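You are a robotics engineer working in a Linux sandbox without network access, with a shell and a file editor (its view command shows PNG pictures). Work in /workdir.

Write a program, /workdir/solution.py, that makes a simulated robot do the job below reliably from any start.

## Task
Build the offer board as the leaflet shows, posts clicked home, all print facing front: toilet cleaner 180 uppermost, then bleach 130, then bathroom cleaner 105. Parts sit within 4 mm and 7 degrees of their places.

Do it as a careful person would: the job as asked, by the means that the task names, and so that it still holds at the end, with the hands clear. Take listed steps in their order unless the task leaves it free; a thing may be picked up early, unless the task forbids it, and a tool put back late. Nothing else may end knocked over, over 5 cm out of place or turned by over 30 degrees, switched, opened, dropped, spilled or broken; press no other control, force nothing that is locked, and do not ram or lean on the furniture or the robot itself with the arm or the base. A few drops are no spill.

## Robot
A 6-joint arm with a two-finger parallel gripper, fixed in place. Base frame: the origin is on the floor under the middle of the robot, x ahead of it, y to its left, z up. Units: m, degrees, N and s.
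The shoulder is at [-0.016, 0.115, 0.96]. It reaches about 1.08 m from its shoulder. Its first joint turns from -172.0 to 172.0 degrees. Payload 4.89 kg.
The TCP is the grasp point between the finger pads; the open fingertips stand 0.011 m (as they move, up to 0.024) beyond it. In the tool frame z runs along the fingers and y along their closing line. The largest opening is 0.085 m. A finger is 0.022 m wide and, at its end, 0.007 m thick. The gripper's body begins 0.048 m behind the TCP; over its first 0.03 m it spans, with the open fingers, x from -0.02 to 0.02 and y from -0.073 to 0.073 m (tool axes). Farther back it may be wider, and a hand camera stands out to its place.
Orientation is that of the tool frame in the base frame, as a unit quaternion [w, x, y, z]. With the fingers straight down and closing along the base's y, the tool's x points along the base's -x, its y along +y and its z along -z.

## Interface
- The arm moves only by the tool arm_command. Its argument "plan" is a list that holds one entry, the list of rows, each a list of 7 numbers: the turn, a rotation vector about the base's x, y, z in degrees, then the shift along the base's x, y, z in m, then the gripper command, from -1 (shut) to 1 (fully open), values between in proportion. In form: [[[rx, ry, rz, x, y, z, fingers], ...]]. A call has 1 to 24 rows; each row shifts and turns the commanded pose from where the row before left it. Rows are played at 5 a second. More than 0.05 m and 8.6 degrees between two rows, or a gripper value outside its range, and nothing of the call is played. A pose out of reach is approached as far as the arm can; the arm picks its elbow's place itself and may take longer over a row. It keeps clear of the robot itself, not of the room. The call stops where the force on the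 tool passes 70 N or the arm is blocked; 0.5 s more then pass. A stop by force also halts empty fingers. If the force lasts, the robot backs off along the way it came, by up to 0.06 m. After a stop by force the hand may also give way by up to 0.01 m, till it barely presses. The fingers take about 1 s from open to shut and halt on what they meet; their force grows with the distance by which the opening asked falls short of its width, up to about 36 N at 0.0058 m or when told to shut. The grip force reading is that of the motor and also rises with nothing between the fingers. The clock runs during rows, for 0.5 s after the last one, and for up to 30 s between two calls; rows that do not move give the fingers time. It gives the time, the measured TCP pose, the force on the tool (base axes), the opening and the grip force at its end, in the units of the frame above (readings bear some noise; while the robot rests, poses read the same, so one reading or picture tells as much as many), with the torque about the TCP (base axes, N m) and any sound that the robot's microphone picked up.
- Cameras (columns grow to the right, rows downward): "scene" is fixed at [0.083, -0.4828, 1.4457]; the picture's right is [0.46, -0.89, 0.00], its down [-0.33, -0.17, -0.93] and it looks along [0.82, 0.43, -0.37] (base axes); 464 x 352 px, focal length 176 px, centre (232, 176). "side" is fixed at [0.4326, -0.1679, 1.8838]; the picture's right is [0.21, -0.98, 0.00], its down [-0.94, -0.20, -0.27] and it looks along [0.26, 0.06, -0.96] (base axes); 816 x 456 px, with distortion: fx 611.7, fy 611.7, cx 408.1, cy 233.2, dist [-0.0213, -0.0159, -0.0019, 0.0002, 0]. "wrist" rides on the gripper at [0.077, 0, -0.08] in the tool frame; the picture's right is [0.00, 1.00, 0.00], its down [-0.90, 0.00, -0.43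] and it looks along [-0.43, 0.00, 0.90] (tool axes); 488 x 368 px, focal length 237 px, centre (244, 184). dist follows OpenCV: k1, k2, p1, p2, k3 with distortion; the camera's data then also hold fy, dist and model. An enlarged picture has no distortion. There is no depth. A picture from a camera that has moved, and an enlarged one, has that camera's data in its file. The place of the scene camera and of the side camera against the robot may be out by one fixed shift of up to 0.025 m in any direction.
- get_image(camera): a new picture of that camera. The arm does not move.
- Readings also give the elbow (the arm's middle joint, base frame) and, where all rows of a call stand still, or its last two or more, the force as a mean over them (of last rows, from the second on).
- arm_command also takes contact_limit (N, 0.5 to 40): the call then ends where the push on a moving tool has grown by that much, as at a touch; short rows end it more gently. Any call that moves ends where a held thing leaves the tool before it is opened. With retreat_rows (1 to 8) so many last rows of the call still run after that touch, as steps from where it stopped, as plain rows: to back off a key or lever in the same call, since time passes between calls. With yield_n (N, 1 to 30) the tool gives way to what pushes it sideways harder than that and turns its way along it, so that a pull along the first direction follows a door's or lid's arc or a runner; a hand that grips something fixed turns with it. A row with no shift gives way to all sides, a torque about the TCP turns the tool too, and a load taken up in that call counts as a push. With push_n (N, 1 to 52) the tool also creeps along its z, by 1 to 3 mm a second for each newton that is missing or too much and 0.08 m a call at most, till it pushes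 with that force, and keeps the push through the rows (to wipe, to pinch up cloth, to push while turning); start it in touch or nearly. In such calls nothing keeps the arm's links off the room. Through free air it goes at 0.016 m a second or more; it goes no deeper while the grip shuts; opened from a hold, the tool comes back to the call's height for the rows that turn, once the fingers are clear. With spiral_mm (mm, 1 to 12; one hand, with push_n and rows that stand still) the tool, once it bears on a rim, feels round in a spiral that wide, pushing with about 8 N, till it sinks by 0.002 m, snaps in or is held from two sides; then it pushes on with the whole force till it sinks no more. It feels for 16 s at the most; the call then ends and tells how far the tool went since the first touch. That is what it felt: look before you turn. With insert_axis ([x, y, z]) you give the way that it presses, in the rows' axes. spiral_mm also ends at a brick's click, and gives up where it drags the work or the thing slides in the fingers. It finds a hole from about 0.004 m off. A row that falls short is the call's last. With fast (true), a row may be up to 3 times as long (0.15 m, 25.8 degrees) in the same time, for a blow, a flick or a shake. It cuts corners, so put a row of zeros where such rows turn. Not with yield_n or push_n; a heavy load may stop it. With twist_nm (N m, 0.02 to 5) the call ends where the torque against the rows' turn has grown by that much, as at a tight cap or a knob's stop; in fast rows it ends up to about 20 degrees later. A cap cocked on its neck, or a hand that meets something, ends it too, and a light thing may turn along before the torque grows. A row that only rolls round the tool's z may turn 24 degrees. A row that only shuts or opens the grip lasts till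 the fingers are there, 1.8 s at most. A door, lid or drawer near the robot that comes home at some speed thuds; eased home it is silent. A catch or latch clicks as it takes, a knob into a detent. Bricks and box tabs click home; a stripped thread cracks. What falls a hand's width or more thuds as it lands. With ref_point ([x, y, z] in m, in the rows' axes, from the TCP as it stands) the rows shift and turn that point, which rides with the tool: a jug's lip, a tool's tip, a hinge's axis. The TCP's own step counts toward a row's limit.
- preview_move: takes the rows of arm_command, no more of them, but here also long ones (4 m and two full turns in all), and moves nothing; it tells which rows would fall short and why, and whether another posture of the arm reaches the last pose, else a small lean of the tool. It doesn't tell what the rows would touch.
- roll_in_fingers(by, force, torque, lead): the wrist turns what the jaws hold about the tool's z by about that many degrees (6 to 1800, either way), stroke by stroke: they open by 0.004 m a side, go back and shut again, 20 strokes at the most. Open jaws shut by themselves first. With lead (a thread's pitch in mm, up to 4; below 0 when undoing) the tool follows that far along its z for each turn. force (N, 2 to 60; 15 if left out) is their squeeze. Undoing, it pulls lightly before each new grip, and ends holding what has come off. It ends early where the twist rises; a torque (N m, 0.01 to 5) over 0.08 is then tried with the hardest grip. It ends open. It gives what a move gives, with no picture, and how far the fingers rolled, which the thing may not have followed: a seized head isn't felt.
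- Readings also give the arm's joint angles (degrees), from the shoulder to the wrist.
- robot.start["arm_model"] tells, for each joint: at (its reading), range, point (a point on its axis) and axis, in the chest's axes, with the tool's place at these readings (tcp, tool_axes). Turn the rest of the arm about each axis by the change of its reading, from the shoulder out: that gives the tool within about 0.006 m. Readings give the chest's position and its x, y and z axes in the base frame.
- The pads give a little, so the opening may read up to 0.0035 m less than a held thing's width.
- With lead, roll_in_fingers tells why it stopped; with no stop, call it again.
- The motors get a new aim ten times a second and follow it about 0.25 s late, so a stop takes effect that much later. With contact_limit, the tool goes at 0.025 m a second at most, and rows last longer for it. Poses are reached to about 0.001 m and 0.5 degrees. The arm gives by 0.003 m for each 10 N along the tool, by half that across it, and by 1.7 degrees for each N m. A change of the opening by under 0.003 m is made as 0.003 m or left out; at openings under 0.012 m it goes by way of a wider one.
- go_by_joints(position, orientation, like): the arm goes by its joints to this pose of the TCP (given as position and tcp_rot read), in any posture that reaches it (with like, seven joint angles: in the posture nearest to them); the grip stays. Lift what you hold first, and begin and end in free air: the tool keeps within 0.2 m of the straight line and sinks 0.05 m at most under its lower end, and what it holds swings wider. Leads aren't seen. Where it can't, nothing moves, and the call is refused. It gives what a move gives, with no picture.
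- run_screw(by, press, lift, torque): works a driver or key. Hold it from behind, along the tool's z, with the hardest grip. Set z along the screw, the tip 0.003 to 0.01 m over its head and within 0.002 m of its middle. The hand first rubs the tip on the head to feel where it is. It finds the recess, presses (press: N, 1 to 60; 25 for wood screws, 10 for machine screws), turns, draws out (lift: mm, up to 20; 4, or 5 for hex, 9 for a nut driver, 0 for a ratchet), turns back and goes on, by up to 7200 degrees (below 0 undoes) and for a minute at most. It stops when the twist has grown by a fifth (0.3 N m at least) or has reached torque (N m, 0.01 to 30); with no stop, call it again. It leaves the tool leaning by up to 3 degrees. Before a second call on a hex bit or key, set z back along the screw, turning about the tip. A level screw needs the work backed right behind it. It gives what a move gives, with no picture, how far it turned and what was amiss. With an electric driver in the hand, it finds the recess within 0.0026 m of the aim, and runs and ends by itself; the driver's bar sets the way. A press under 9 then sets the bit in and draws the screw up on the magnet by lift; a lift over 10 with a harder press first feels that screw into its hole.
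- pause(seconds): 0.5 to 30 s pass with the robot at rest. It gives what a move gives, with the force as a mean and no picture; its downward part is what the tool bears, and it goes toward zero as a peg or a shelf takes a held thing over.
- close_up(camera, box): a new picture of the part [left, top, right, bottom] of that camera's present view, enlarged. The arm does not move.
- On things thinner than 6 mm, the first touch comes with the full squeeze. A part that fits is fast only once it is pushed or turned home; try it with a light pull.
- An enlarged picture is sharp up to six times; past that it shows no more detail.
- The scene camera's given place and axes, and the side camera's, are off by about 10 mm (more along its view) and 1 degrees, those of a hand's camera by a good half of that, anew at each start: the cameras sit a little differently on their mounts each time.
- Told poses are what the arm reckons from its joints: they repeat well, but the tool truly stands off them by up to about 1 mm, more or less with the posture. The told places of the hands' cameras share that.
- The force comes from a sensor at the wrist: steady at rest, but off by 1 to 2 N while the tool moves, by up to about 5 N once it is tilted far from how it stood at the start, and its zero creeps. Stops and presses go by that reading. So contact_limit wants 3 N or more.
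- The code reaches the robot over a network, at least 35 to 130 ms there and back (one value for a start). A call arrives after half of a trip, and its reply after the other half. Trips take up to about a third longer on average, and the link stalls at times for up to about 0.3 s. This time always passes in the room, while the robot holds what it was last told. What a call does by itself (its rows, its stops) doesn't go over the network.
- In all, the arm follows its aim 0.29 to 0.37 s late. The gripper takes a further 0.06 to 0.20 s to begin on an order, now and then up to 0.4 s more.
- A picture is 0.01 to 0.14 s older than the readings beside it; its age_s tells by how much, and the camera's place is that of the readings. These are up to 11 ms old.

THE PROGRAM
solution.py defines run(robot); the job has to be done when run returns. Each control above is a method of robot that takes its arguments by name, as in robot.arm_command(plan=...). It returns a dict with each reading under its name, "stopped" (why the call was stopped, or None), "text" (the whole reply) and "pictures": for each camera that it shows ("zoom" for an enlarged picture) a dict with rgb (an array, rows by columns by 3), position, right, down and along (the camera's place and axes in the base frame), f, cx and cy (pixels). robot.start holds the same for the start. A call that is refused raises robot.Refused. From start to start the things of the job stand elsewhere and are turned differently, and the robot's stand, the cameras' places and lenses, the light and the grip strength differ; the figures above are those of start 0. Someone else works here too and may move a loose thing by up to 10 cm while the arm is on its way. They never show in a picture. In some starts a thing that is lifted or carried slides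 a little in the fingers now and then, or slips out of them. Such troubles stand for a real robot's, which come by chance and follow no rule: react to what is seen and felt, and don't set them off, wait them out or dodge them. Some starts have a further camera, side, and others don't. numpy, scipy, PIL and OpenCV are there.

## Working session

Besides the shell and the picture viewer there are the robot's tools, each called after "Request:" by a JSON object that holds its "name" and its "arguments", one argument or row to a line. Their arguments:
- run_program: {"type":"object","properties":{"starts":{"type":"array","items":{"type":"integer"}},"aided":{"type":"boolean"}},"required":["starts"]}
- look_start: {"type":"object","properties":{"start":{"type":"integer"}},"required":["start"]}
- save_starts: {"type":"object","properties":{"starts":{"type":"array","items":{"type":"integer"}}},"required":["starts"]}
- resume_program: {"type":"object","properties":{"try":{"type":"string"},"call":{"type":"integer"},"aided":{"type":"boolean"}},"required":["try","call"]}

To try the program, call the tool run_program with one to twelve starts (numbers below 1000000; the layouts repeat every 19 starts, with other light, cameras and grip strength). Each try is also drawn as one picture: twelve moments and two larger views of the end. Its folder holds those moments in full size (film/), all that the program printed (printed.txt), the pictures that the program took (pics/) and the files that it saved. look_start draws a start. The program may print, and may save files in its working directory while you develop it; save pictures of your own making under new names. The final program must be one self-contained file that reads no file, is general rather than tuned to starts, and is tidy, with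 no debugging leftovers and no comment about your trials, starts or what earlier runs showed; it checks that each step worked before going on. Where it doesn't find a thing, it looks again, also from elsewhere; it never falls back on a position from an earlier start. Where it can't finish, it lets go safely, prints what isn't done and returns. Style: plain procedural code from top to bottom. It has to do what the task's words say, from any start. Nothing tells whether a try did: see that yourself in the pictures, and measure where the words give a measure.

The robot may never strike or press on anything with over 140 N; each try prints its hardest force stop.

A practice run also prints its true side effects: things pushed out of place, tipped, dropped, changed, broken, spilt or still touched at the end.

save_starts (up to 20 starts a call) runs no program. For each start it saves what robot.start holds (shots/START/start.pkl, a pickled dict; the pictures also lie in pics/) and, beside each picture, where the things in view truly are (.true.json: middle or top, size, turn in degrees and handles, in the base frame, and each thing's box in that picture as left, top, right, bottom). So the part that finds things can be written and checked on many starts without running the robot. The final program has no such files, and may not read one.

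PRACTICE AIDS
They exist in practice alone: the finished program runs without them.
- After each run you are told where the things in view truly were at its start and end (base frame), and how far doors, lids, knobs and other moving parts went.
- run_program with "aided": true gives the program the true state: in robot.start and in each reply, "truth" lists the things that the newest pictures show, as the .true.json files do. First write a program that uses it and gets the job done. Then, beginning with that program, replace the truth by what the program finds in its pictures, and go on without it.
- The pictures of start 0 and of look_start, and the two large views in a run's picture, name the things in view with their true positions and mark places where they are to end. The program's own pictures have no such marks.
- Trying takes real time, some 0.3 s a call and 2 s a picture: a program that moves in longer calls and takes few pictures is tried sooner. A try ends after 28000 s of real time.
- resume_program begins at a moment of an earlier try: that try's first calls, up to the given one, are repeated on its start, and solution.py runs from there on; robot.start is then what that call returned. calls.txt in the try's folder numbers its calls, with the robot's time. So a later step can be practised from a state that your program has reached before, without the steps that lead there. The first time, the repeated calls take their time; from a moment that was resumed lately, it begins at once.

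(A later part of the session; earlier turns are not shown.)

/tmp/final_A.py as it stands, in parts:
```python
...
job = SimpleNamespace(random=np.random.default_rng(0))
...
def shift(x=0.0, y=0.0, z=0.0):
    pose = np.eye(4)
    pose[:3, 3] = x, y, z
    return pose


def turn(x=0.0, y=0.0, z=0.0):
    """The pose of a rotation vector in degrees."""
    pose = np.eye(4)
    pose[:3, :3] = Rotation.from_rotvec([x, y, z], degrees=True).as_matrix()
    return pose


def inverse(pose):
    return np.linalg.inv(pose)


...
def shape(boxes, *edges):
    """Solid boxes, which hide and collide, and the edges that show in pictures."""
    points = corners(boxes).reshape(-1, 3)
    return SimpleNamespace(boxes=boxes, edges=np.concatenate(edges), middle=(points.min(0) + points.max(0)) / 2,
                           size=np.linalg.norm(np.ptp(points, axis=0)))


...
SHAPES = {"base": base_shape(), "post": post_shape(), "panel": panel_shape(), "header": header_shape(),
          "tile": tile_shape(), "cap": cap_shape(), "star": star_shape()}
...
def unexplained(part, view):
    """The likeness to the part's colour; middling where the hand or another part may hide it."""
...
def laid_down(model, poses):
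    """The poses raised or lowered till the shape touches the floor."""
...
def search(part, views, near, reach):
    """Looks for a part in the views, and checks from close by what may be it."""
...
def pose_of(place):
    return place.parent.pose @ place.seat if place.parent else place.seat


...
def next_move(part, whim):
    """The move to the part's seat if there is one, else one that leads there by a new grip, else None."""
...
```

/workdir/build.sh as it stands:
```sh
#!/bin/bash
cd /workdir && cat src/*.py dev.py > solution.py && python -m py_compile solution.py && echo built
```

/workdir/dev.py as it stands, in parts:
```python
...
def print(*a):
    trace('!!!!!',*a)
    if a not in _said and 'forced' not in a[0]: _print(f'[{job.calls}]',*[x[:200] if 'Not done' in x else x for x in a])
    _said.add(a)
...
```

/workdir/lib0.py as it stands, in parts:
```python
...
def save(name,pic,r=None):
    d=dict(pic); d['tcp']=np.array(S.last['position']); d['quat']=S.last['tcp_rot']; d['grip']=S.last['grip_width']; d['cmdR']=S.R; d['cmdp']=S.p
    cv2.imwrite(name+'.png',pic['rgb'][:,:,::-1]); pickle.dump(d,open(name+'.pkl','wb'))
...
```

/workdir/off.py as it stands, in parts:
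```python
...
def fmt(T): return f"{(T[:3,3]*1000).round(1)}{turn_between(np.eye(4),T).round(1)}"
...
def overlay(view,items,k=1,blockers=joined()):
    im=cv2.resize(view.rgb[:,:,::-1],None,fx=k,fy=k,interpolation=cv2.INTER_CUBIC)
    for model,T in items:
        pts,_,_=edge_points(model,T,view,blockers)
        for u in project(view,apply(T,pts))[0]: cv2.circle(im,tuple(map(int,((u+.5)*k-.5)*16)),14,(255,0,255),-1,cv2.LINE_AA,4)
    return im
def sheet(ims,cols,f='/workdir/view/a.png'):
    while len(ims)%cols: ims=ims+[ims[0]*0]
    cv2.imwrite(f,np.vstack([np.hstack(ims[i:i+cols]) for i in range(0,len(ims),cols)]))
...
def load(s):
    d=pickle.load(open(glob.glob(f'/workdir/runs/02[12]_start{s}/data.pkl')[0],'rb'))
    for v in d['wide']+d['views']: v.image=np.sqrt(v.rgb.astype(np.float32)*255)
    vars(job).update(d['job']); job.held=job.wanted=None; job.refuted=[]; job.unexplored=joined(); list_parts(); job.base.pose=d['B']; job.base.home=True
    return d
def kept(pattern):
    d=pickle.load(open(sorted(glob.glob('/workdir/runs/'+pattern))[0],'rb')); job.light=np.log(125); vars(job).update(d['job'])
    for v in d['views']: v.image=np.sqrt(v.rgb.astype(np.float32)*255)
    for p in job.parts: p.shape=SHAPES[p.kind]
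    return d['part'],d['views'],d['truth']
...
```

View /workdir/runs/053_start121/film.png

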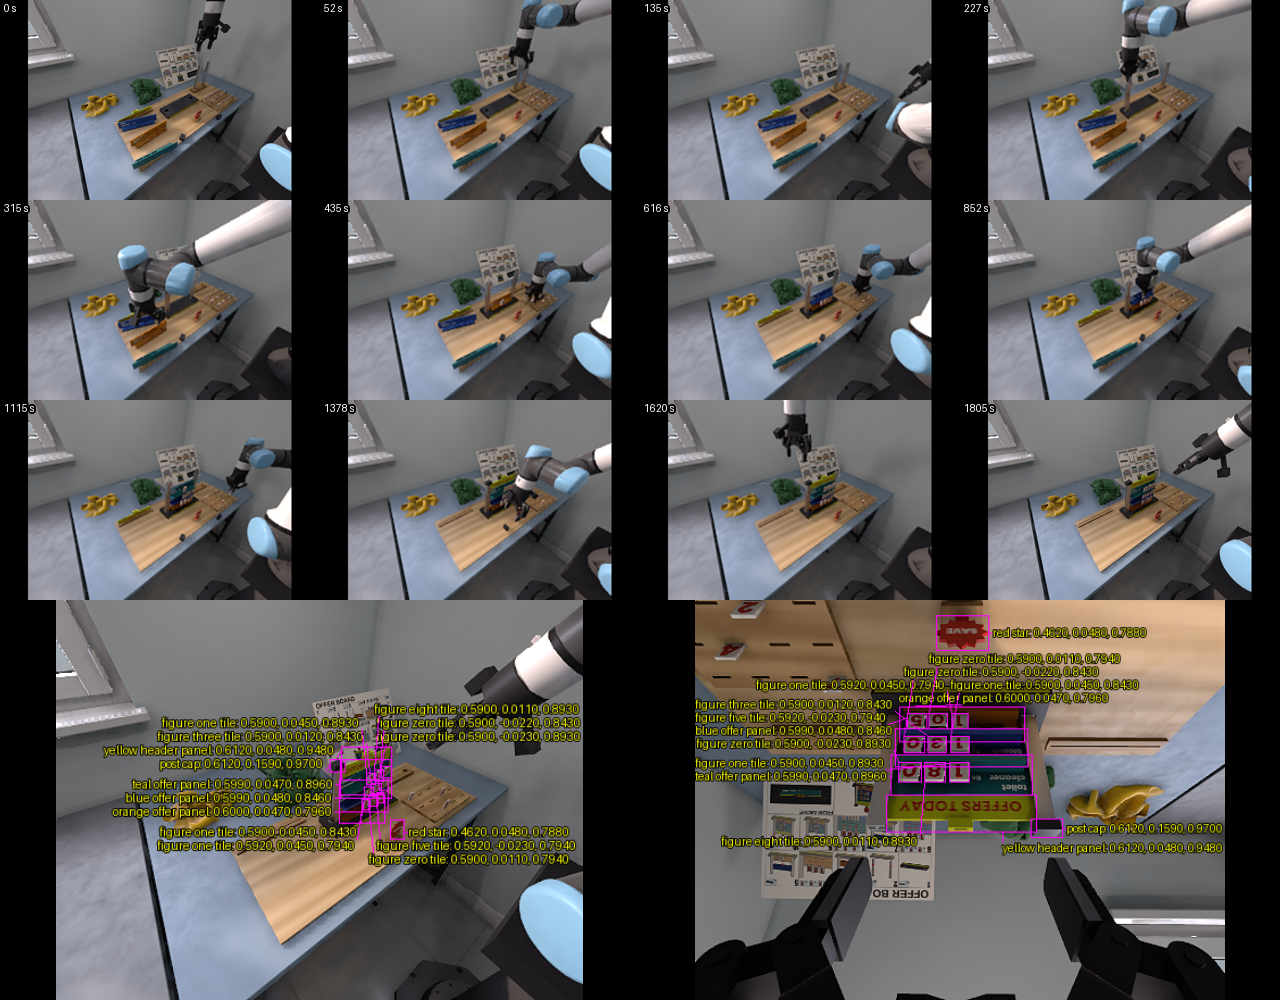

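```bash
cd /workdir && ls runs/053_start121/pics | wc -l && ls runs/053_start121/pics | tail -150 | tr '\n' ' ' | cut -c1-1500; grep -c close_up runs/053_start121/calls.txt; head -592 runs/053_start121/calls.txt | grep -c close_up; sed -n '540,560p' runs/053_start121/calls.txt | tr '\n' ';'
```

```text
386
519_zoom.json 519_zoom.png 522_zoom.json 522_zoom.png 526_zoom.json 526_zoom.png 530_zoom.json 530_zoom.png 538_zoom.json 538_zoom.png 540_zoom.json 540_zoom.png 542_zoom.json 542_zoom.png 547_zoom.json 547_zoom.png 554_zoom.json 554_zoom.png 556_zoom.json 556_zoom.png 558_zoom.json 558_zoom.png 562_zoom.json 562_zoom.png 565_zoom.json 565_zoom.png 573_zoom.json 573_zoom.png 582_zoom.json 582_zoom.png 585_zoom.json 585_zoom.png 588_zoom.json 588_zoom.png 590_zoom.json 590_zoom.png 596_zoom.json 596_zoom.png 604_zoom.json 604_zoom.png 606_zoom.json 606_zoom.png 609_zoom.json 609_zoom.png 612_zoom.json 612_zoom.png 618_zoom.json 618_zoom.png 626_zoom.json 626_zoom.png 628_zoom.json 628_zoom.png 631_zoom.json 631_zoom.png 634_zoom.json 634_zoom.png 642_zoom.json 642_zoom.png 644_zoom.json 644_zoom.png 647_zoom.json 647_zoom.png 649_zoom.json 649_zoom.png 651_zoom.json 651_zoom.png 653_zoom.json 653_zoom.png 655_zoom.json 655_zoom.png 657_zoom.json 657_zoom.png 659_zoom.json 659_zoom.png 660_zoom.json 660_zoom.png 662_zoom.json 662_zoom.png 664_zoom.json 664_zoom.png 667_zoom.json 667_zoom.png 669_zoom.json 669_zoom.png 671_zoom.json 671_zoom.png 674_zoom.json 674_zoom.png 677_zoom.json 677_zoom.png 679_zoom.json 679_zoom.png 681_zoom.json 681_zoom.png 683_zoom.json 683_zoom.png 685_zoom.json 685_zoom.png 687_zoom.json 687_zoom.png 690_zoom.json 690_zoom.png 692_zoom.json 692_zoom.png 695_zoom.json 695_zoom.png 698_zoom.json 698_zoom.png 700_zoom.json 700_zoom.png 702_zoom.json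 7
190
146
540 1404.9 s arm_command;541 1410.5 s arm_command;542 1415.3 s arm_command;543 1415.3 s close_up;544 1420.7 s arm_command;545 1422.1 s arm_command;546 1423.5 s arm_command;547 1424.8 s arm_command;548 1426.3 s arm_command;549 1429.7 s arm_command;550 1436.0 s arm_command;551 1436.0 s close_up;552 1440.6 s arm_command;553 1440.7 s close_up;554 1446.2 s arm_command;555 1448.6 s arm_command;556 1448.6 s close_up;557 1459.5 s arm_command;558 1459.5 s close_up;559 1463.2 s arm_command;560 1465.1 s arm_command;
```

```bash
cd /workdir && cat > /tmp/m1.py <<'EOF'
import sys,glob,json,numpy as np
from PIL import Image,ImageDraw
run=sys.argv[1]; a,b=int(sys.argv[2]),int(sys.argv[3])
calls=[l.split() for l in open(f'runs/{run}/calls.txt')]
cu=[c for c in calls if c[-1]=='close_up']
pics=sorted(glob.glob(f'runs/{run}/pics/*_zoom.png'),key=lambda f:int(f.split('/')[-1].split('_')[0]))
sel=[(c,p) for c,p in zip(cu,pics) if a<=int(c[0])<=b][:20]
W,H=320,241
im=Image.new('RGB',(W*4,H*((len(sel)+3)//4)))
for i,(c,p) in enumerate(sel):
    t=Image.open(p).convert('RGB').resize((W,H)); j=json.load(open(p[:-4]+'.json'))
    ImageDraw.Draw(t).text((3,3),f"{c[0]} {np.round(j.get('position',0),3)}",fill=(0,255,0)); im.paste(t,(W*(i%4),H*(i//4)))
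im.save('view/a.png')
EOF
python /tmp/m1.py 053_start121 525 602
```

```text
(no output)
```

View /workdir/view/a.png

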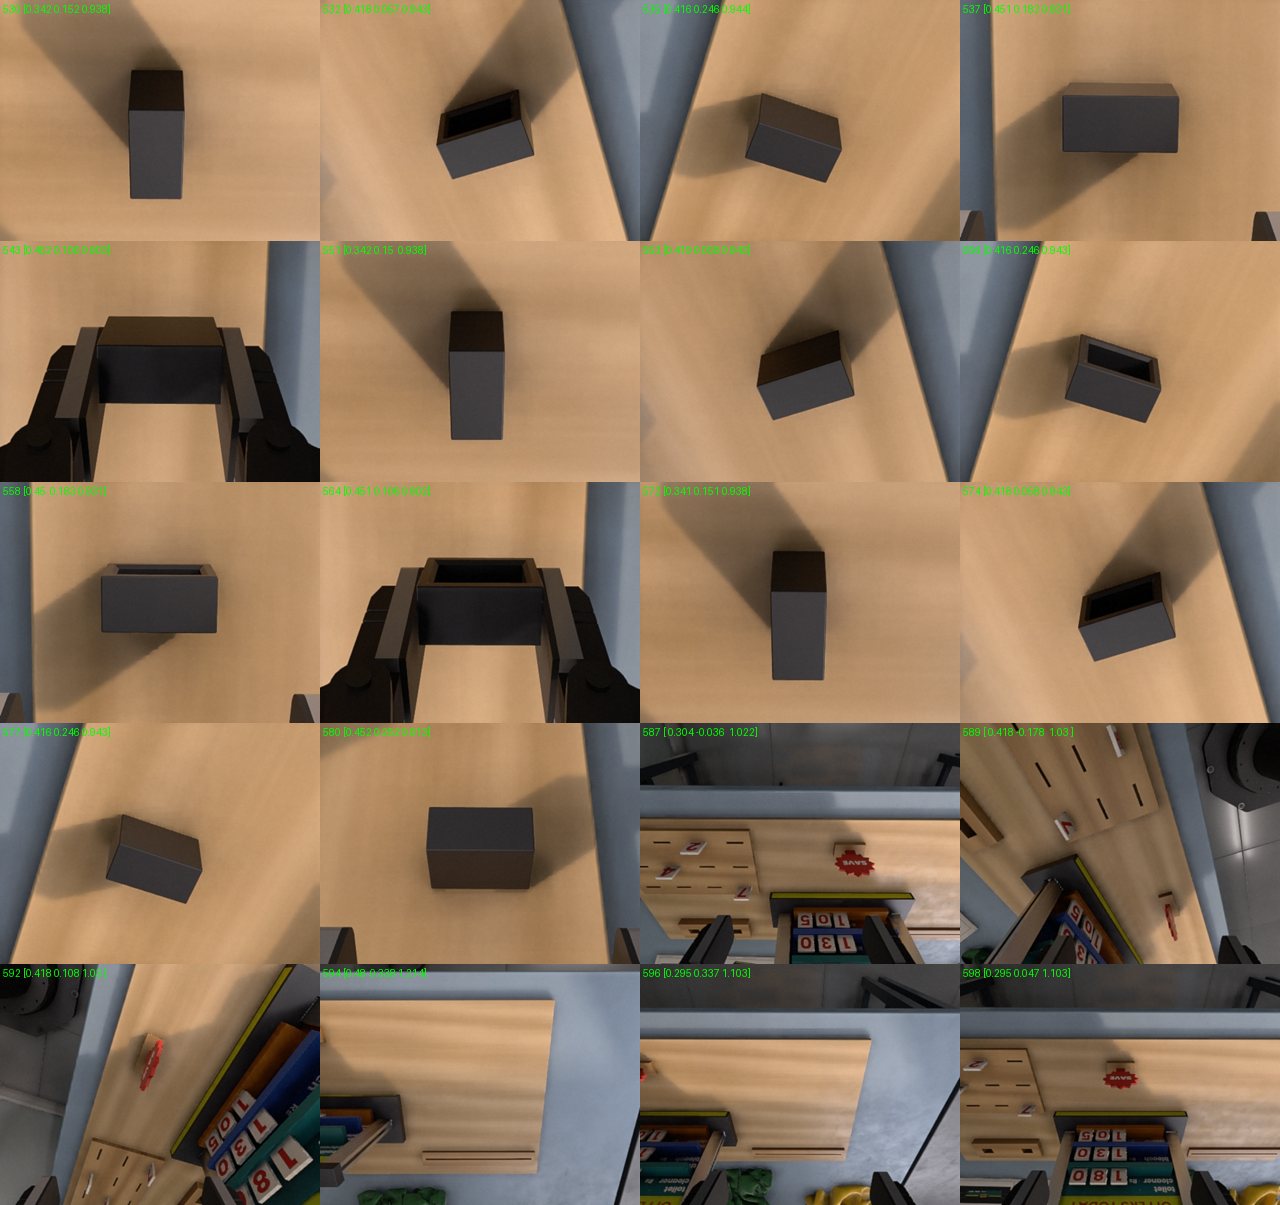

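```bash
cd /workdir && cat > /tmp/d1.py <<'EOF'
import glob,re,numpy as np
rows=[]
for f in sorted(glob.glob('runs/0[345]*/log.txt')):
    L=open(f).read().split('\n')
    for i,l in enumerate(L):
        m=re.search(r'DROPPED at (\d+) of (\d+) \[([^\]]*)\]',l)
        if not m: continue
        p=np.array(m.group(3).split(),float)
        name=re.search(r'!!!!! (.*): forced',' '.join(L[i+1:i+2]))
        name=name.group(1) if name else '?'
        res=None
        for l2 in L[i+1:]:
            if 'inspected '+name+' [' in l2:
                res=np.array(re.search(r'inspected '+name+r' \[([^\]]*)\]',l2).group(1).split(),float)
            if '] move ' in l2 or '] drag ' in l2 or 'nowhere' in l2 or ('=====' in l2 and name not in l2): break
        if 'nowhere' in l2: res=None
        rows.append((name.split()[0] if name.split()[0] in('figure','cap','star','header') else name.split()[-1],p,res,f[5:17]))
for kind in('figure','cap','star'):
    print(kind)
    for k,p,r,f in sorted([r for r in rows if r[0]==kind],key=lambda r:r[1][2]):
        if p[2]>60 or r is None or np.linalg.norm((r-p)[:2])>60: print('  ',p.round().astype(int),'->',None if r is None else (r-p)[:2].round().astype(int),f if r is None else '',end=';')
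    print('\n n=',sum(r[0]==kind for r in rows))
EOF
python /tmp/d1.py; grep -h "slipped" runs/03[0-6]*/printed.txt runs/053*/printed.txt | sed -E 's/\[[0-9]+\] //; s/ for the.*:/:/; s/figure ./figure/' | sort | uniq -c
```

```text
figure
   [-120  -59  115] -> [  9 106] ;   [-110  -73  116] -> [269 -61] ;   [-159 -175  116] -> [-13 -60] ;   [-166 -360  133] -> [  7 -64] ;   [-108  -48  135] -> [  4 101] ;   [-33 -38 137] -> [59 41] ;   [ -70 -300  147] -> [ 1 -5] ;   [-101 -159  155] -> [-12  85] ;   [-144  -26  155] -> [ 11 -47] ;   [-33  -2 155] -> [-54 161] ;   [-110   -3  155] -> [ -2 -21] ;   [-65 -40 157] -> [-27 156] ;   [ -94 -237  158] -> [-19 127] ;   [-137 -307  158] -> [ -8 -26] ;   [-84 -39 159] -> [-35 129] ;   [-85 -39 160] -> [-41 172] ;   [-133 -307  160] -> [-13 113] ;   [-165 -301  170] -> [-64   5] ;   [-159 -294  215] -> [ 23 188] ;   [-108 -290  216] -> [ 18 -16] ;   [-111  -61  216] -> [ -4 -67] ;   [-104  -98  217] -> [ 8 91] ;   [-66 -37 217] -> [  0 -50] ;   [-20 -71 254] -> [-17  23] ;   [-157 -351  255] -> [ -33 -179] ;   [-21 -71 255] -> [ 192 -352] ;   [ -69 -242  255] -> [-36  27] ;   [-104 -101  256] -> [-2 85] ;   [-65 -72 257] -> [-29 132] ;
 n= 29
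cap
   [-184   93   61] -> [0 0] ;   [ 98 -23 224] -> [-20 -62] ;   [-107 -100  229] -> [ 6 11] ;   [-108  101  234] -> [  3 -12] ;   [103  41 240] -> [2 0] ;
 n= 6
star
   [-118   -6  164] -> [43  8] ;   [  0   1 270] -> [-102   -3] ;   [-111    0  270] -> [ -49 -171] ;   [-110    0  270] -> [-2 -2] ;   [-98   0 271] -> [-76  14] ;
 n= 5
      3 bathroom cleaner panel: it slipped out of the fingers
      1 cap of the left post: it slipped out of the fingers
      1 cap of the right post: it slipped out of the fingers
     13 figure: it slipped out of the fingers
      4 header: it slipped out of the fingers
      1 toilet cleaner panel: it slipped out of the fingers
```

```bash
cd /workdir && grep -l "Not done" runs/03[0-6]*/printed.txt; for f in $(grep -l "Not done" runs/03[2-6]*/printed.txt); do echo $f; cut -c1-150 $f | head -8; done; nproc
```

```text
runs/035_start70/printed.txt
runs/036_start90/printed.txt
runs/035_start70/printed.txt
[159] figure 0 for the bathroom cleaner: it slipped out of the fingers
[179] figure 0 for the bathroom cleaner: it slipped out of the fingers
[299] figure 5 for the bathroom cleaner: it does not go in
[326] figure 5 for the bathroom cleaner: it slipped out of the fingers
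[341] figure 5 for the bathroom cleaner: there is no free way for the arm
[349] figure 5 for the bathroom cleaner: there is no free way for the arm
[357] figure 5 for the bathroom cleaner: there is no free way for the arm
[365] figure 5 for the bathroom cleaner: there is no free way for the arm
runs/036_start90/printed.txt
[308] toilet cleaner panel: it slipped out of the fingers
[323] toilet cleaner panel: there is no way to take hold of it
[331] toilet cleaner panel: there is no way to take hold of it
[339] toilet cleaner panel: there is no way to take hold of it
[347] toilet cleaner panel: there is no way to take hold of it
[355] toilet cleaner panel: there is no way to take hold of it
[363] toilet cleaner panel: there is no way to take hold of it
[371] toilet cleaner panel: there is no way to take hold of it
2
```

```bash
cd /workdir && cat /tmp/p2.py; cat off.py; ls runs/036_start* -d
```

```text
exec(open('/workdir/off.py').read())
for a in sys.argv[1:]:
    part,views,tr=kept(a+'*.pkl')
    for p in job.parts: p.shape=SHAPES[p.kind]
    t=time.time(); m=next_move(part,0)
    print(a,fmt(inverse(job.tray)@part.pose),f'{time.time()-t:.1f}s',m and (float(round(m.cost,1)),fmt(m.grip.tool),fmt(inverse(job.tray)@pose_of(m.place)),m.place.aslant), 'roll',rolling_stroke(part) is not None)
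import glob,pickle,time,sys,json
exec(''.join(open(f).read() for f in sorted(glob.glob('/workdir/src/[0-8]*.py'))))
np.set_printoptions(suppress=True,linewidth=170,precision=4)
def fmt(T): return f"{(T[:3,3]*1000).round(1)}{turn_between(np.eye(4),T).round(1)}"
VERBOSE=[False]
def trace(*a):
    if VERBOSE[0]: print(*[fmt(x) if isinstance(x,np.ndarray) and x.shape==(4,4) else f'{x:.3g}' if isinstance(x,float) else (x.name+(' LOST' if x.pose is None else fmt(inverse(job.tray)@x.pose))) if isinstance(x,SimpleNamespace) else x for x in a])
def keep(*a): pass
def overlay(view,items,k=1,blockers=joined()):
    im=cv2.resize(view.rgb[:,:,::-1],None,fx=k,fy=k,interpolation=cv2.INTER_CUBIC)
    for model,T in items:
        pts,_,_=edge_points(model,T,view,blockers)
        for u in project(view,apply(T,pts))[0]: cv2.circle(im,tuple(map(int,((u+.5)*k-.5)*16)),14,(255,0,255),-1,cv2.LINE_AA,4)
    return im
def sheet(ims,cols,f='/workdir/view/a.png'):
    while len(ims)%cols: ims=ims+[ims[0]*0]
    cv2.imwrite(f,np.vstack([np.hstack(ims[i:i+cols]) for i in range(0,len(ims),cols)]))
def truth(s):
    out={}
    for f in glob.glob(f'/workdir/shots/{s%19}/pics/*.true.json'):
        for t in json.load(open(f))['things']: out[(t['name'],tuple(t['centre']))]=t
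    return list(out.values())
def load(s):
    d=pickle.load(open(glob.glob(f'/workdir/runs/02[12]_start{s}/data.pkl')[0],'rb'))
    for v in d['wide']+d['views']: v.image=np.sqrt(v.rgb.astype(np.float32)*255)
    vars(job).update(d['job']); job.held=job.wanted=None; job.refuted=[]; job.unexplored=joined(); list_parts(); job.base.pose=d['B']; job.base.home=True
    return d
def kept(pattern):
    d=pickle.load(open(sorted(glob.glob('/workdir/runs/'+pattern))[0],'rb')); job.light=np.log(125); vars(job).update(d['job'])
    for v in d['views']: v.image=np.sqrt(v.rgb.astype(np.float32)*255)
    for p in job.parts: p.shape=SHAPES[p.kind]
    return d['part'],d['views'],d['truth']
STARTS=[41,42,45,47,49,50,51,53,54,39,44,56]
runs/036_start88
runs/036_start89
runs/036_start90
runs/036_start91
runs/036_start92
runs/036_start93
runs/036_start94
runs/036_start95
runs/036_start96
runs/036_start97
runs/036_start98
runs/036_start99
```

```bash
cd /workdir && ls -d runs/*_start{7,26,45,64,83,102} 2>/dev/null; for d in runs/*_start{64,83,102}; do echo $d; grep -E "move cap" $d/log.txt | sed -E 's/  */ /g; s/\[ /[/g' | cut -c1-200; done; grep -c "move cap" runs/036*/log.txt
```

```text
runs/008_start26
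runs/021_start45
runs/028_start64
runs/035_start83
runs/037_start102
runs/038_start102
runs/042_start102
runs/043_start102
runs/028_start64
[475] move cap of the left post [-189.1 159.9 -22. ][-0. 0. 27.1] sure err[-0. -0. 0.] tilt 0/0 6.73e-08 [-0. 0. 27.1][0. 180. -0.] to final
runs/035_start83
[384] move cap of the left post [-211.9 -122.7 -19. ][126. 2.8 -126. ] sure err[0. 0. -1.] tilt 90/90 6.72 [-16.1 0. 11. ][-0. 90. 0.] to [-160. -87. -10.][69.3 69.3 -69.3]
[406] move cap of the left post [-159.6 -86.6 -10. ][69.3 69.3 -69.3] sure err[-1. -0. -1.] tilt 90/90 1.26 [-19.4 0. 22.4][-0. 135. -0.] to final
[499] move cap of the left post [-160.8 -90.8 -10. ][69.4 69.2 -69.4] sure err[0. 0. -1.] tilt 90/90 1.86 [-19.4 -0. 22.4][0. 135. -0.] to final
[514] move cap of the right post [-189.1 159.9 -22. ][-0. -0. -153.] sure err[-0. -0. -1.] tilt 0/0 6.39e-08 [-0. -0. 27.1][-0. 180. 0.] to final
runs/037_start102
runs/038_start102
runs/042_start102
runs/043_start102
runs/036_start88/log.txt:2
runs/036_start89/log.txt:2
runs/036_start90/log.txt:0
runs/036_start91/log.txt:2
runs/036_start92/log.txt:2
runs/036_start93/log.txt:3
runs/036_start94/log.txt:3
runs/036_start95/log.txt:3
runs/036_start96/log.txt:2
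runs/036_start97/log.txt:3
runs/036_start98/log.txt:2
runs/036_start99/log.txt:6
```

```bash
cd /workdir && ls runs/035_start83/ck* | tail -4; cat > /tmp/c1.py <<'EOF'
exec(open('/workdir/off.py').read())
f=sorted(glob.glob('/workdir/runs/035_start83/ck*'))[-3]; print(f)
d=pickle.load(open(f,'rb')); job.light=np.log(125); vars(job).update(d)
for p in job.parts: p.shape=SHAPES[p.kind]
print([(p.name,p.home) for p in job.parts if p.kind in('cap','star','header')])
cap=[p for p in job.parts if p.kind=='cap' and not p.home][-1]; job.wanted=cap; job.held=None
r=np.random.default_rng(0)
for yaw in (0,180):
  for k in range(4):
    base=turn(z=yaw+r.normal()*1)@turn(x=-90)@turn(z=90)
    pose=job.tray@shift(-0.16+r.normal()*.001,0.105+r.normal()*.001)@base@shift(*-cap.shape.middle)
    cap.pose=laid_down(cap.shape,pose[None])[0]
    t=time.time(); m=next_move(cap,0)
    print(fmt(inverse(job.tray)@cap.pose),f'{time.time()-t:.1f}s',m and (float(round(m.cost,1)),fmt(m.grip.tool),'final' if m.place.final else fmt(inverse(job.tray)@pose_of(m.place))))
EOF
python /tmp/c1.py; grep -E "move cap" runs/036_start99/log.txt | sed -E 's/  */ /g; s/\[ /[/g' | cut -c1-200
```

```text
runs/035_start83/ck0384.pkl
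runs/035_start83/ck0514.pkl
runs/035_start83/ck0534.pkl
runs/035_start83/ck0554.pkl
/workdir/runs/035_start83/ck0514.pkl
[('header', True), ('cap of the left post', True), ('cap of the right post', False), ('star', False)]
[-160.1   97.6  -10. ][-69.4  69.2  69.4] 0.8s (1.0, '[-16.    0.   24.9][  0. 150.   0.]', 'final')
[-160.5   97.4  -10. ][-69.4  69.2  69.4] 0.4s (1.0, '[-16.    0.   24.9][ -0. 150.  -0.]', 'final')
[-158.9   96.3  -10. ][-70.2  68.7  70.2] 0.4s (1.0, '[-16.   -0.   24.9][ -0. 150.  -0.]', 'final')
[-160.8   97.   -10. ][-68.3  69.9  68.3] 0.4s (1.0, '[-16.    0.   24.9][  0. 150.   0.]', 'final')
[-159.9  111.7  -10. ][ 71.   68.2 -71. ] 6.2s (6.4, '[-15.5   0.   15.2][  0. 105.   0.]', '[-135.7   99.3  -10. ][-35.2  84.9  35.2]')
[-160.4  112.7  -10. ][ 69.8  68.9 -69.8] 6.3s (6.4, '[-15.5   0.   15.2][ -0. 105.   0.]', '[-135.7   99.3  -10. ][-35.2  84.9  35.2]')
[-159.   112.9  -10. ][ 69.   69.5 -69. ] 6.0s (6.4, '[-15.5   0.   15.2][ -0. 105.   0.]', '[-135.7   99.3  -10. ][-35.2  84.9  35.2]')
[-160.9  113.3  -10. ][ 68.3  69.9 -68.3] 5.8s (6.4, '[-15.5   0.   15.2][ -0. 105.  -0.]', '[-135.7   99.3  -10. ][-35.2  84.9  35.2]')
[40] move cap of the left post [112.6 -66.9 -22. ][0. 0. -34.2] sure err[-0. 0. -1.] tilt 0/0 2.35 [-2.8 0. 26.8][-0. 170. 0.] to [-160. 105. -22.][-0. -0. -90.]
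[60] move cap of the right post [127.5 141.3 -24.3][1.6 29.6 -7.2] sure err[-0. 0. -0.] tilt 30/29 4.02 [-11.4 -0. 28.4][-0. 135. 0.] to [-160. -95. -22.][0. 0. -0.]
[70] move cap of the right post [127.5 141.1 -24.2][1.4 29.7 -7.3] sure err[-0. 0. -0.] tilt 30/29 4.07 [-11.4 0. 28.4][0. 135. 0.] to [-160. -95. -22.][0. 0. -0.]
[80] move cap of the right post [127.5 141.2 -24.3][2. 29.4 -7.2] sure err[-0. 0. -0.] tilt 29/29 4.29 [-8.3 0. 25.3][0. 150. 0.] to [-160. -95. -22.][0. 0. -0.]
[490] move cap of the left post [-160.2 106.3 -22. ][-0. 0. -90.2] sure err[-0. 1. -1.] tilt 0/0 3.22e-09 [0. 0. 27.1][0. -180. 0.] to final
[526] move cap of the right post [-161.9 -94.7 -22. ][-0. -0. 0.1] sure err[-1. 1. -1.] tilt 0/0 0.1 [0. -0. 27.7][127.3 127.3 0. ] to final
```

```bash
cd /workdir && ./build.sh
```

```text
built
```

Request:
{"name": "run_program", "arguments": {
  "starts": [121],
  "aided": true
}}

```text
start 121: the program ran to its end; ended at 1986 s after 915 calls; force stops 0; side effects: none; picture: runs/054_start121/film.png
truly, at the start (base frame, m): orange offer panel middle [0.522, 0.333, 0.774], turned -90.0 degrees; figure one tile middle [0.495, -0.195, 0.771], turned -90.0 degrees; figure zero tile middle [0.543, -0.253, 0.771], turned -90.0 degrees; figure five tile middle [0.447, -0.311, 0.771], turned -90.0 degrees; blue offer panel middle [0.625, 0.35, 0.774], turned -108.0 degrees; figure one tile middle [0.447, -0.137, 0.771], turned -90.0 degrees; figure three tile middle [0.495, -0.311, 0.771], turned -90.0 degrees; figure zero tile middle [0.543, -0.195, 0.771], turned -90.0 degrees; teal offer panel middle [0.434, 0.368, 0.774], turned 81.0 degrees; figure one tile middle [0.543, -0.311, 0.771], turned -90.0 degrees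; figure eight tile middle [0.447, -0.253, 0.771], turned -90.0 degrees; figure zero tile middle [0.495, -0.137, 0.771], turned -90.0 degrees; yellow header panel middle [0.692, 0.333, 0.777], turned -90.0 degrees; post cap middle [0.423, 0.208, 0.757], turned 117.0 degrees; post cap middle [0.392, -0.075, 0.752], turned -87.0 degrees; red star middle [0.462, 0.048, 0.788], turned -90.0 degrees
truly, at the end (base frame, m): orange offer panel middle [0.6, 0.049, 0.796], turned -90.0 degrees; figure one tile middle [0.59, 0.047, 0.844], turned -90.0 degrees; figure zero tile middle [0.59, -0.022, 0.894], turned -90.0 degrees; figure five tile middle [0.592, -0.021, 0.794], turned -89.0 degrees; blue offer panel middle [0.599, 0.049, 0.846], turned -90.0 degrees; figure one tile middle [0.592, 0.046, 0.794], turned -90.0 degrees; figure three tile middle [0.591, 0.013, 0.844], turned -90.0 degrees; figure zero tile middle [0.591, -0.021, 0.844], turned -90.0 degrees; teal offer panel middle [0.599, 0.048, 0.896], turned -90.0 degrees; figure one tile middle [0.591, 0.046, 0.894], turned -90.0 degrees; figure eight tile middle [0.591, 0.012, 0.894], turned -90.0 degrees; figure zero tile middle [0.592, 0.013, 0.794], turned -90.0 degrees; yellow header panel middle [0.612, 0.048, 0.948], turned -90.0 degrees; post cap middle [0.612, -0.063, 0.97], turned 90.0 degrees; post cap middle [0.612, 0.159, 0.97], turned -91.0 degrees; red star middle [0.61, 0.048, 1.0], turned -90.0 degrees
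[226] figure 1 for the bleach: it slipped out of the fingers
[625] cap of the left post: it does not go in
[628] cap of the left post: it slipped out of the fingers
[645] cap of the left post: it is no longer where it was
[914] The offer board is built.
{'arm_command': 1702.7, 'all': 1968, 'close_up': 93.3, 'get_image': 0.4}
```

```bash
cd /workdir; grep -E "(move|inspected) cap|!!!" runs/054_start121/log.txt | sed -E 's/  */ /g; s/\[ /[/g; s/ of the//' | cut -c1-190
```

```text
[40] inspected cap left post [-212. -123.1 -19. ][126.1 2.6 -126.1] sure err[0. -0. -0.] tilt 90/90
[47] inspected cap right post [-189.4 159.9 -22. ][-0. 0. 26.9] sure err[-0. -0. -0.] tilt 0/0
[226] !!!!! figure 1 for the bleach: it slipped out fingers
[294] !!!!! figure 1 for the bleach: it slipped out fingers
[484] inspected cap left post [-211.9 -123. -19. ][126.1 2.6 -126.1] sure err[0. -0. -0.] tilt 90/90
[484] move cap left post [-211.9 -123. -19. ][126.1 2.6 -126.1] sure err[0. -0. -0.] tilt 90/90 6.71 [-15.5 0. 6.8][-0. 75. -0.] to [-160. -103. -10.][-69.3 69.3 69.3]
[508] inspected cap left post [-160.4 -88.4 -10. ][69.4 69.2 -69.4] sure err[-0. -0. -0.] tilt 90/90
[508] move cap left post [-160.4 -88.4 -10. ][69.4 69.2 -69.4] sure err[-0. -0. -0.] tilt 90/90 1.26 [-19.4 0. 22.4][-0. 135. -0.] to final
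[625] !!!!! cap left post: it does not go in
[628] !!!!! cap left post: it slipped out of the fingers
[643] inspected cap left post [-72.7 118.9 -22. ][-0. -0. 176.5] sure err[-0. -0. -0.] tilt 0/0
[643] move cap left post [-72.7 118.9 -22. ][-0. -0. 176.5] sure err[-0. -0. -0.] tilt 0/0 0.566 [8. -0. 26.1][-173.9 0. 46.6] to final
[645] !!!!! cap left post: it is no longer where it was
[653] inspected cap left post [-72.5 119.1 -22. ][0. -0. 176.6] sure err[-0. -0. -0.] tilt 0/0
[653] move cap left post [-72.5 119.1 -22. ][0. -0. 176.6] sure err[-0. -0. -0.] tilt 0/0 0.764 [8. -0. 26.1][173.9 0. -46.6] to final
[655] !!!!! cap left post: it is no longer where it was
[663] inspected cap left post [-72.6 118.9 -22. ][0. -0. 176.5] sure err[-0. -0. -0.] tilt 0/0
[663] move cap left post [-72.6 118.9 -22. ][0. -0. 176.5] sure err[-0. -0. -0.] tilt 0/0 0.504 [4.2 -0. 26.5][-178.5 -0. 23.5] to final
[688] inspected cap right post [-189.3 159.9 -22. ][-0. 0. 26.8] sure err[0. -0. -0.] tilt 0/0
[688] move cap right post [-189.3 159.9 -22. ][-0. 0. 26.8] sure err[0. -0. -0.] tilt 0/0 1.51e-07 [-0. 0. 27.1][0. 180. 0.] to final
[914] !!!!! The offer board is built.
```

```bash
cd /workdir; awk -F'[][]' '$2>=508 && $2<=560' runs/054_start121/log.txt | sed -E 's/  */ /g; s/\[ /[/g; s/ of the//' | grep -v "settle\|press" | cut -c1-170 | head -24; grep -E "^\[(645|655|665)\] before" runs/054_start121/log.txt | sed -E 's/  */ /g; s/\[ /[/g'; ls runs/054_start121/k05[0-4]* runs/054_start121/k06[2-6]*| xargs -n1 basename | tr '\n' ' '; cat /tmp/s2.py
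```

```text
[508] find cap left post [0.60/0.70/40, 0.58/0.74/43, 0.36/0.63/16, 0.27/0.40/3, 0.58/0.74/42, 0.48/0.72/19, 0.55/0.51/16, 0.38/0.64/12, 0.34/0.67/9]
[508] inspected cap left post [-160.4 -88.4 -10. ][69.4 69.2 -69.4] sure err[-0. -0. -0.] tilt 90/90
[508] move cap left post [-160.4 -88.4 -10. ][69.4 69.2 -69.4] sure err[-0. -0. -0.] tilt 90/90 1.26 [-19.4 0. 22.4][-0. 135. -0.] to final
[510] before grip 0.694 0.84 15.6 [0.2 0.2 -0.2][0.5 0. -0. ] other 15.8 [0.2 0.2 -0.2][0.5 -0. -0. ]
[512] gripped 0.0321 [1.5 1.8 0.2] [-0.5 0.3 -0.7][0.1 -0.1 -0.2]
[516] in hand 0.698 11.7 [1.1 -0.1 0.3][-0.1 -0. -0. ] 0.733 12.8 [1.6 -0.1 0.3][-0. -0.2 -0. ]
[516] parent 0.679 11.1 [0.4 0.3 0.4][0. 0. -0.]
[518] down [-0.4 -0.1 10.7][-0.2 -0.3 -0.4] [0.8 -0.6 0.6]
[524] down [-0. -0.4 0.6][-0.2 0.2 -0. ] [0.6 -0.8 1.1]
[526] rim 0.606
[527] in hand 0.738 14.8 [0.8 -0.1 0.5][0. -0.2 -0. ] SLID 0.821 17.6 [0.7 -0.1 -0.4][0. 4.3 0. ]
[529] down [-0.2 0.5 10.3][0.2 -0.1 0.2] [-0.6 -0.2 0.5]
[536] down [0.5 0.1 -0.1][0.1 -0.2 0.1] [-0.2 0.4 1.8]
[538] rim -0.13
[539] in hand 0.81 17.2 [0.1 0. -0.1][0.1 -0. -0. ] 0.81 17.2 [0.2 0. -0.1][0.1 -0. -0. ]
[541] down [1.2 0.3 10.1][0.2 -0.1 0.1] [-0.2 0.3 1.5]
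[547] down [-0.1 -0.3 -0.2][0.2 -0.2 0.1] [0.2 -0. 1.6]
[549] rim -0.211
[550] in hand 0.794 16.7 [0. -0. -0.2][-0.1 -0. -0. ] 0.794 16.7 [0. -0. -0.2][-0.1 -0. -0. ]
[552] down [-1.2 0.4 10.1][0.1 -0.1 0.1] [0.3 0.4 0.7]
[559] down [-0.1 -0.2 -0.3][0.1 -0.2 0.1] [0.2 0.2 0.8]
[645] before grip 0.785 0.265 5.78 [-0.7 -0.2 0.3][-0.1 0.3 0.6] other 5.87 [-0.7 -0.2 0.2][-0.1 0.3 0.6]
[655] before grip 0.782 0.267 5.78 [-0.7 0. 0.2][-0.1 0.3 0.5] other 5.91 [-0.7 0. 0.2][-0.1 0.3 0.6]
[665] before grip 0.743 0.519 10.8 [-1.1 0.3 -0.1][0. 0.1 -0.2] other 10.9 [-1.1 0.3 -0.2][0. 0.1 -0.2]
k0508_inspect.pkl k0510_before.pkl k0516_hand.pkl k0527_hand.pkl k0539_hand.pkl k0636_search.pkl k0643_inspect.pkl k0645_before.pkl k0653_inspect.pkl k0655_before.pkl k0663_inspect.pkl k0665_before.pkl exec(open('/workdir/off.py').read())
ims=[]
for pat in sys.argv[1:]:
    pat,_,idx=pat.partition(':')
    part,views,tr=kept(pat+'*.pkl')
    idx=[int(i) for i in idx.split(',')] if idx else range(min(3,len(views)))
    ims+=[views[i].rgb[:,:,::-1].copy() for i in idx]
    print(len(views),[ (t['name'],(apply(inverse(job.tray),t['centre'])*1000).round(),t.get('tilt')) for t in tr or [] if 'post' in t['name'] and 'cap' not in t['name']])
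sheet(ims,3)
```

```bash
cd /workdir && cat > /tmp/c2.py <<'EOF'
exec(open('/workdir/off.py').read())
ims=[]
for k in ('k0516_hand','k0527_hand','k0539_hand','k0645_before'):
    part,views,tr=kept('054_start121/'+k+'.pkl'); v=views[0]
    post=part.parent
    items=[(part.shape,v.tool@job.in_hand),(post.shape,post.pose)] if 'hand' in k else [(part.shape,part.pose)]
    ims.append(overlay(v,items))
    if 'hand' in k: print(fmt(inverse(job.base.pose)@post.pose))
    if 'before' in k: ims.append(cv2.cvtColor((unexplained(part,v)*255).astype(np.uint8),cv2.COLOR_GRAY2BGR))
sheet(ims,3)
EOF
python /tmp/c2.py; awk -F'[][]' '$2>=560 && $2<=628' runs/054_start121/log.txt | sed -E 's/  */ /g; s/\[ /[/g; s/ of the//' | grep "down" | awk 'NR%2==1' | cut -c1-100; awk -F'[][]' '$2>=663 && $2<=700' runs/054_start121/log.txt | sed -E 's/  */ /g; s/\[ /[/g; s/ of the//' | grep "down\|parent\|seated\|left 0" | cut -c1-100
```

```text
[  0. 111. -15.][-0. -0. -0.]
[  0.4 111.3 -14.6][ 0.  0. -0.]
[  0.4 111.3 -14.6][ 0.  0. -0.]
[564] down [0.5 1.8 10.3][0. -0.1 0.1] [-1.2 0.8 1.7]
[575] down [0. -2.1 10.2][0.1 -0.1 0.1] [0. 0.2 0.7]
[587] down [2.4 -0.2 10.5][0.1 -0.1 0.1] [-0.8 0.2 0.6]
[598] down [-2.5 -0.5 10. ][0.1 -0.1 -0. ] [0.5 0. 1.3]
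[610] down [1.4 1.4 10.3][0.2 -0.1 0.1] [-0. 0.3 1.3]
[621] down [-1.4 -1.8 10.1][0. -0.1 0.1] [-0.4 0.4 1.1]
[671] parent 0.784 15.2 [-0.1 -0.1 0.2][0. 0. -0.1]
[673] down [-0.5 -0.3 8.1][0.2 -0.1 -0.1] [0.6 -0.3 -0.6]
[676] down [-0.7 -0.1 -0.3][0.1 -0.1 -0.1] [0.3 -0. 1. ]
[678] seated [-0.5 -0.1 -0.3][0.2 -0.2 -0.1]
[681] left 0.786 0.723 [0.1 0.3 -0.6][-0.2 0. 179.8]
[695] parent 0.761 13.5 [0.6 0.1 0.1][0. 0. 0.1]
[698] down [0. -0.1 7.9][-0.1 -0.1 0.2] [0.9 0.6 -0.3]
```

View /workdir/view/a.png

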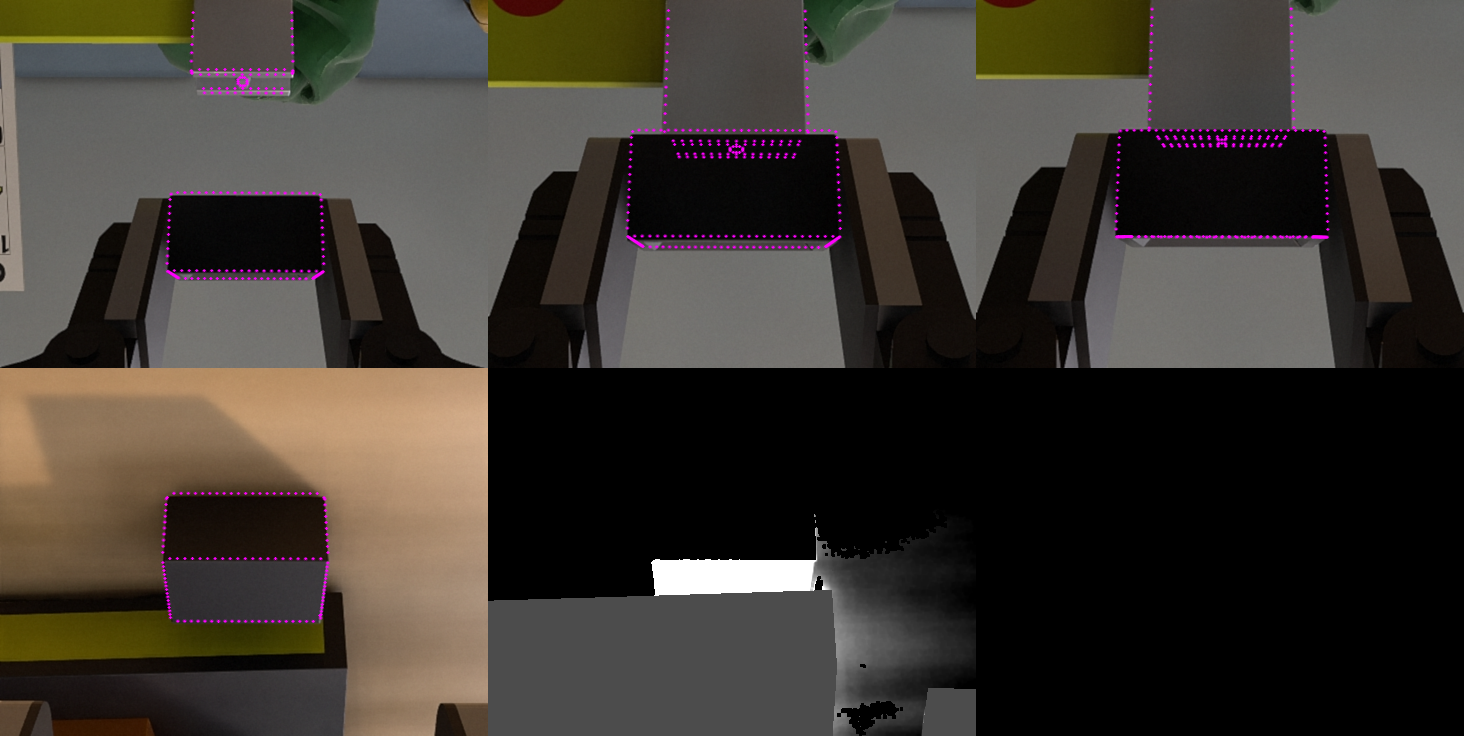

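```bash
cd /workdir && cat > /tmp/c3.py <<'EOF'
exec(open('/workdir/off.py').read())
import re
out=[]
for f in sorted(glob.glob('/workdir/runs/0[2-5]*/log.txt')):
    run=f.split('/')[-2]
    for l in open(f):
        m=re.match(r'\[(\d+)\] inspected cap .* post \[([^\]]*)\]\[([^\]]*)\].* tilt (\d+)/(\w+)',l)
        if m and glob.glob(f'/workdir/runs/{run}/k{int(m.group(1)):04d}_inspect.pkl'):
            out.append((run,int(m.group(1)),np.array(m.group(2).split(),float),np.array(m.group(3).split(),float),int(m.group(4)),m.group(5)))
pickle.dump(out,open('/tmp/caps.pkl','wb'))
import collections
print(len(out),collections.Counter((round(o[4]/45)*45,o[5] if o[5]=='None' else round(float(o[5])/45)*45) for o in out))
EOF
python /tmp/c3.py; python /tmp/s2.py 054_start121/k0484_ 054_start121/k0508_ >/dev/null
```

```text
192 Counter({(0, 0): 164, (45, 45): 16, (90, 90): 10, (180, 180): 2})
```

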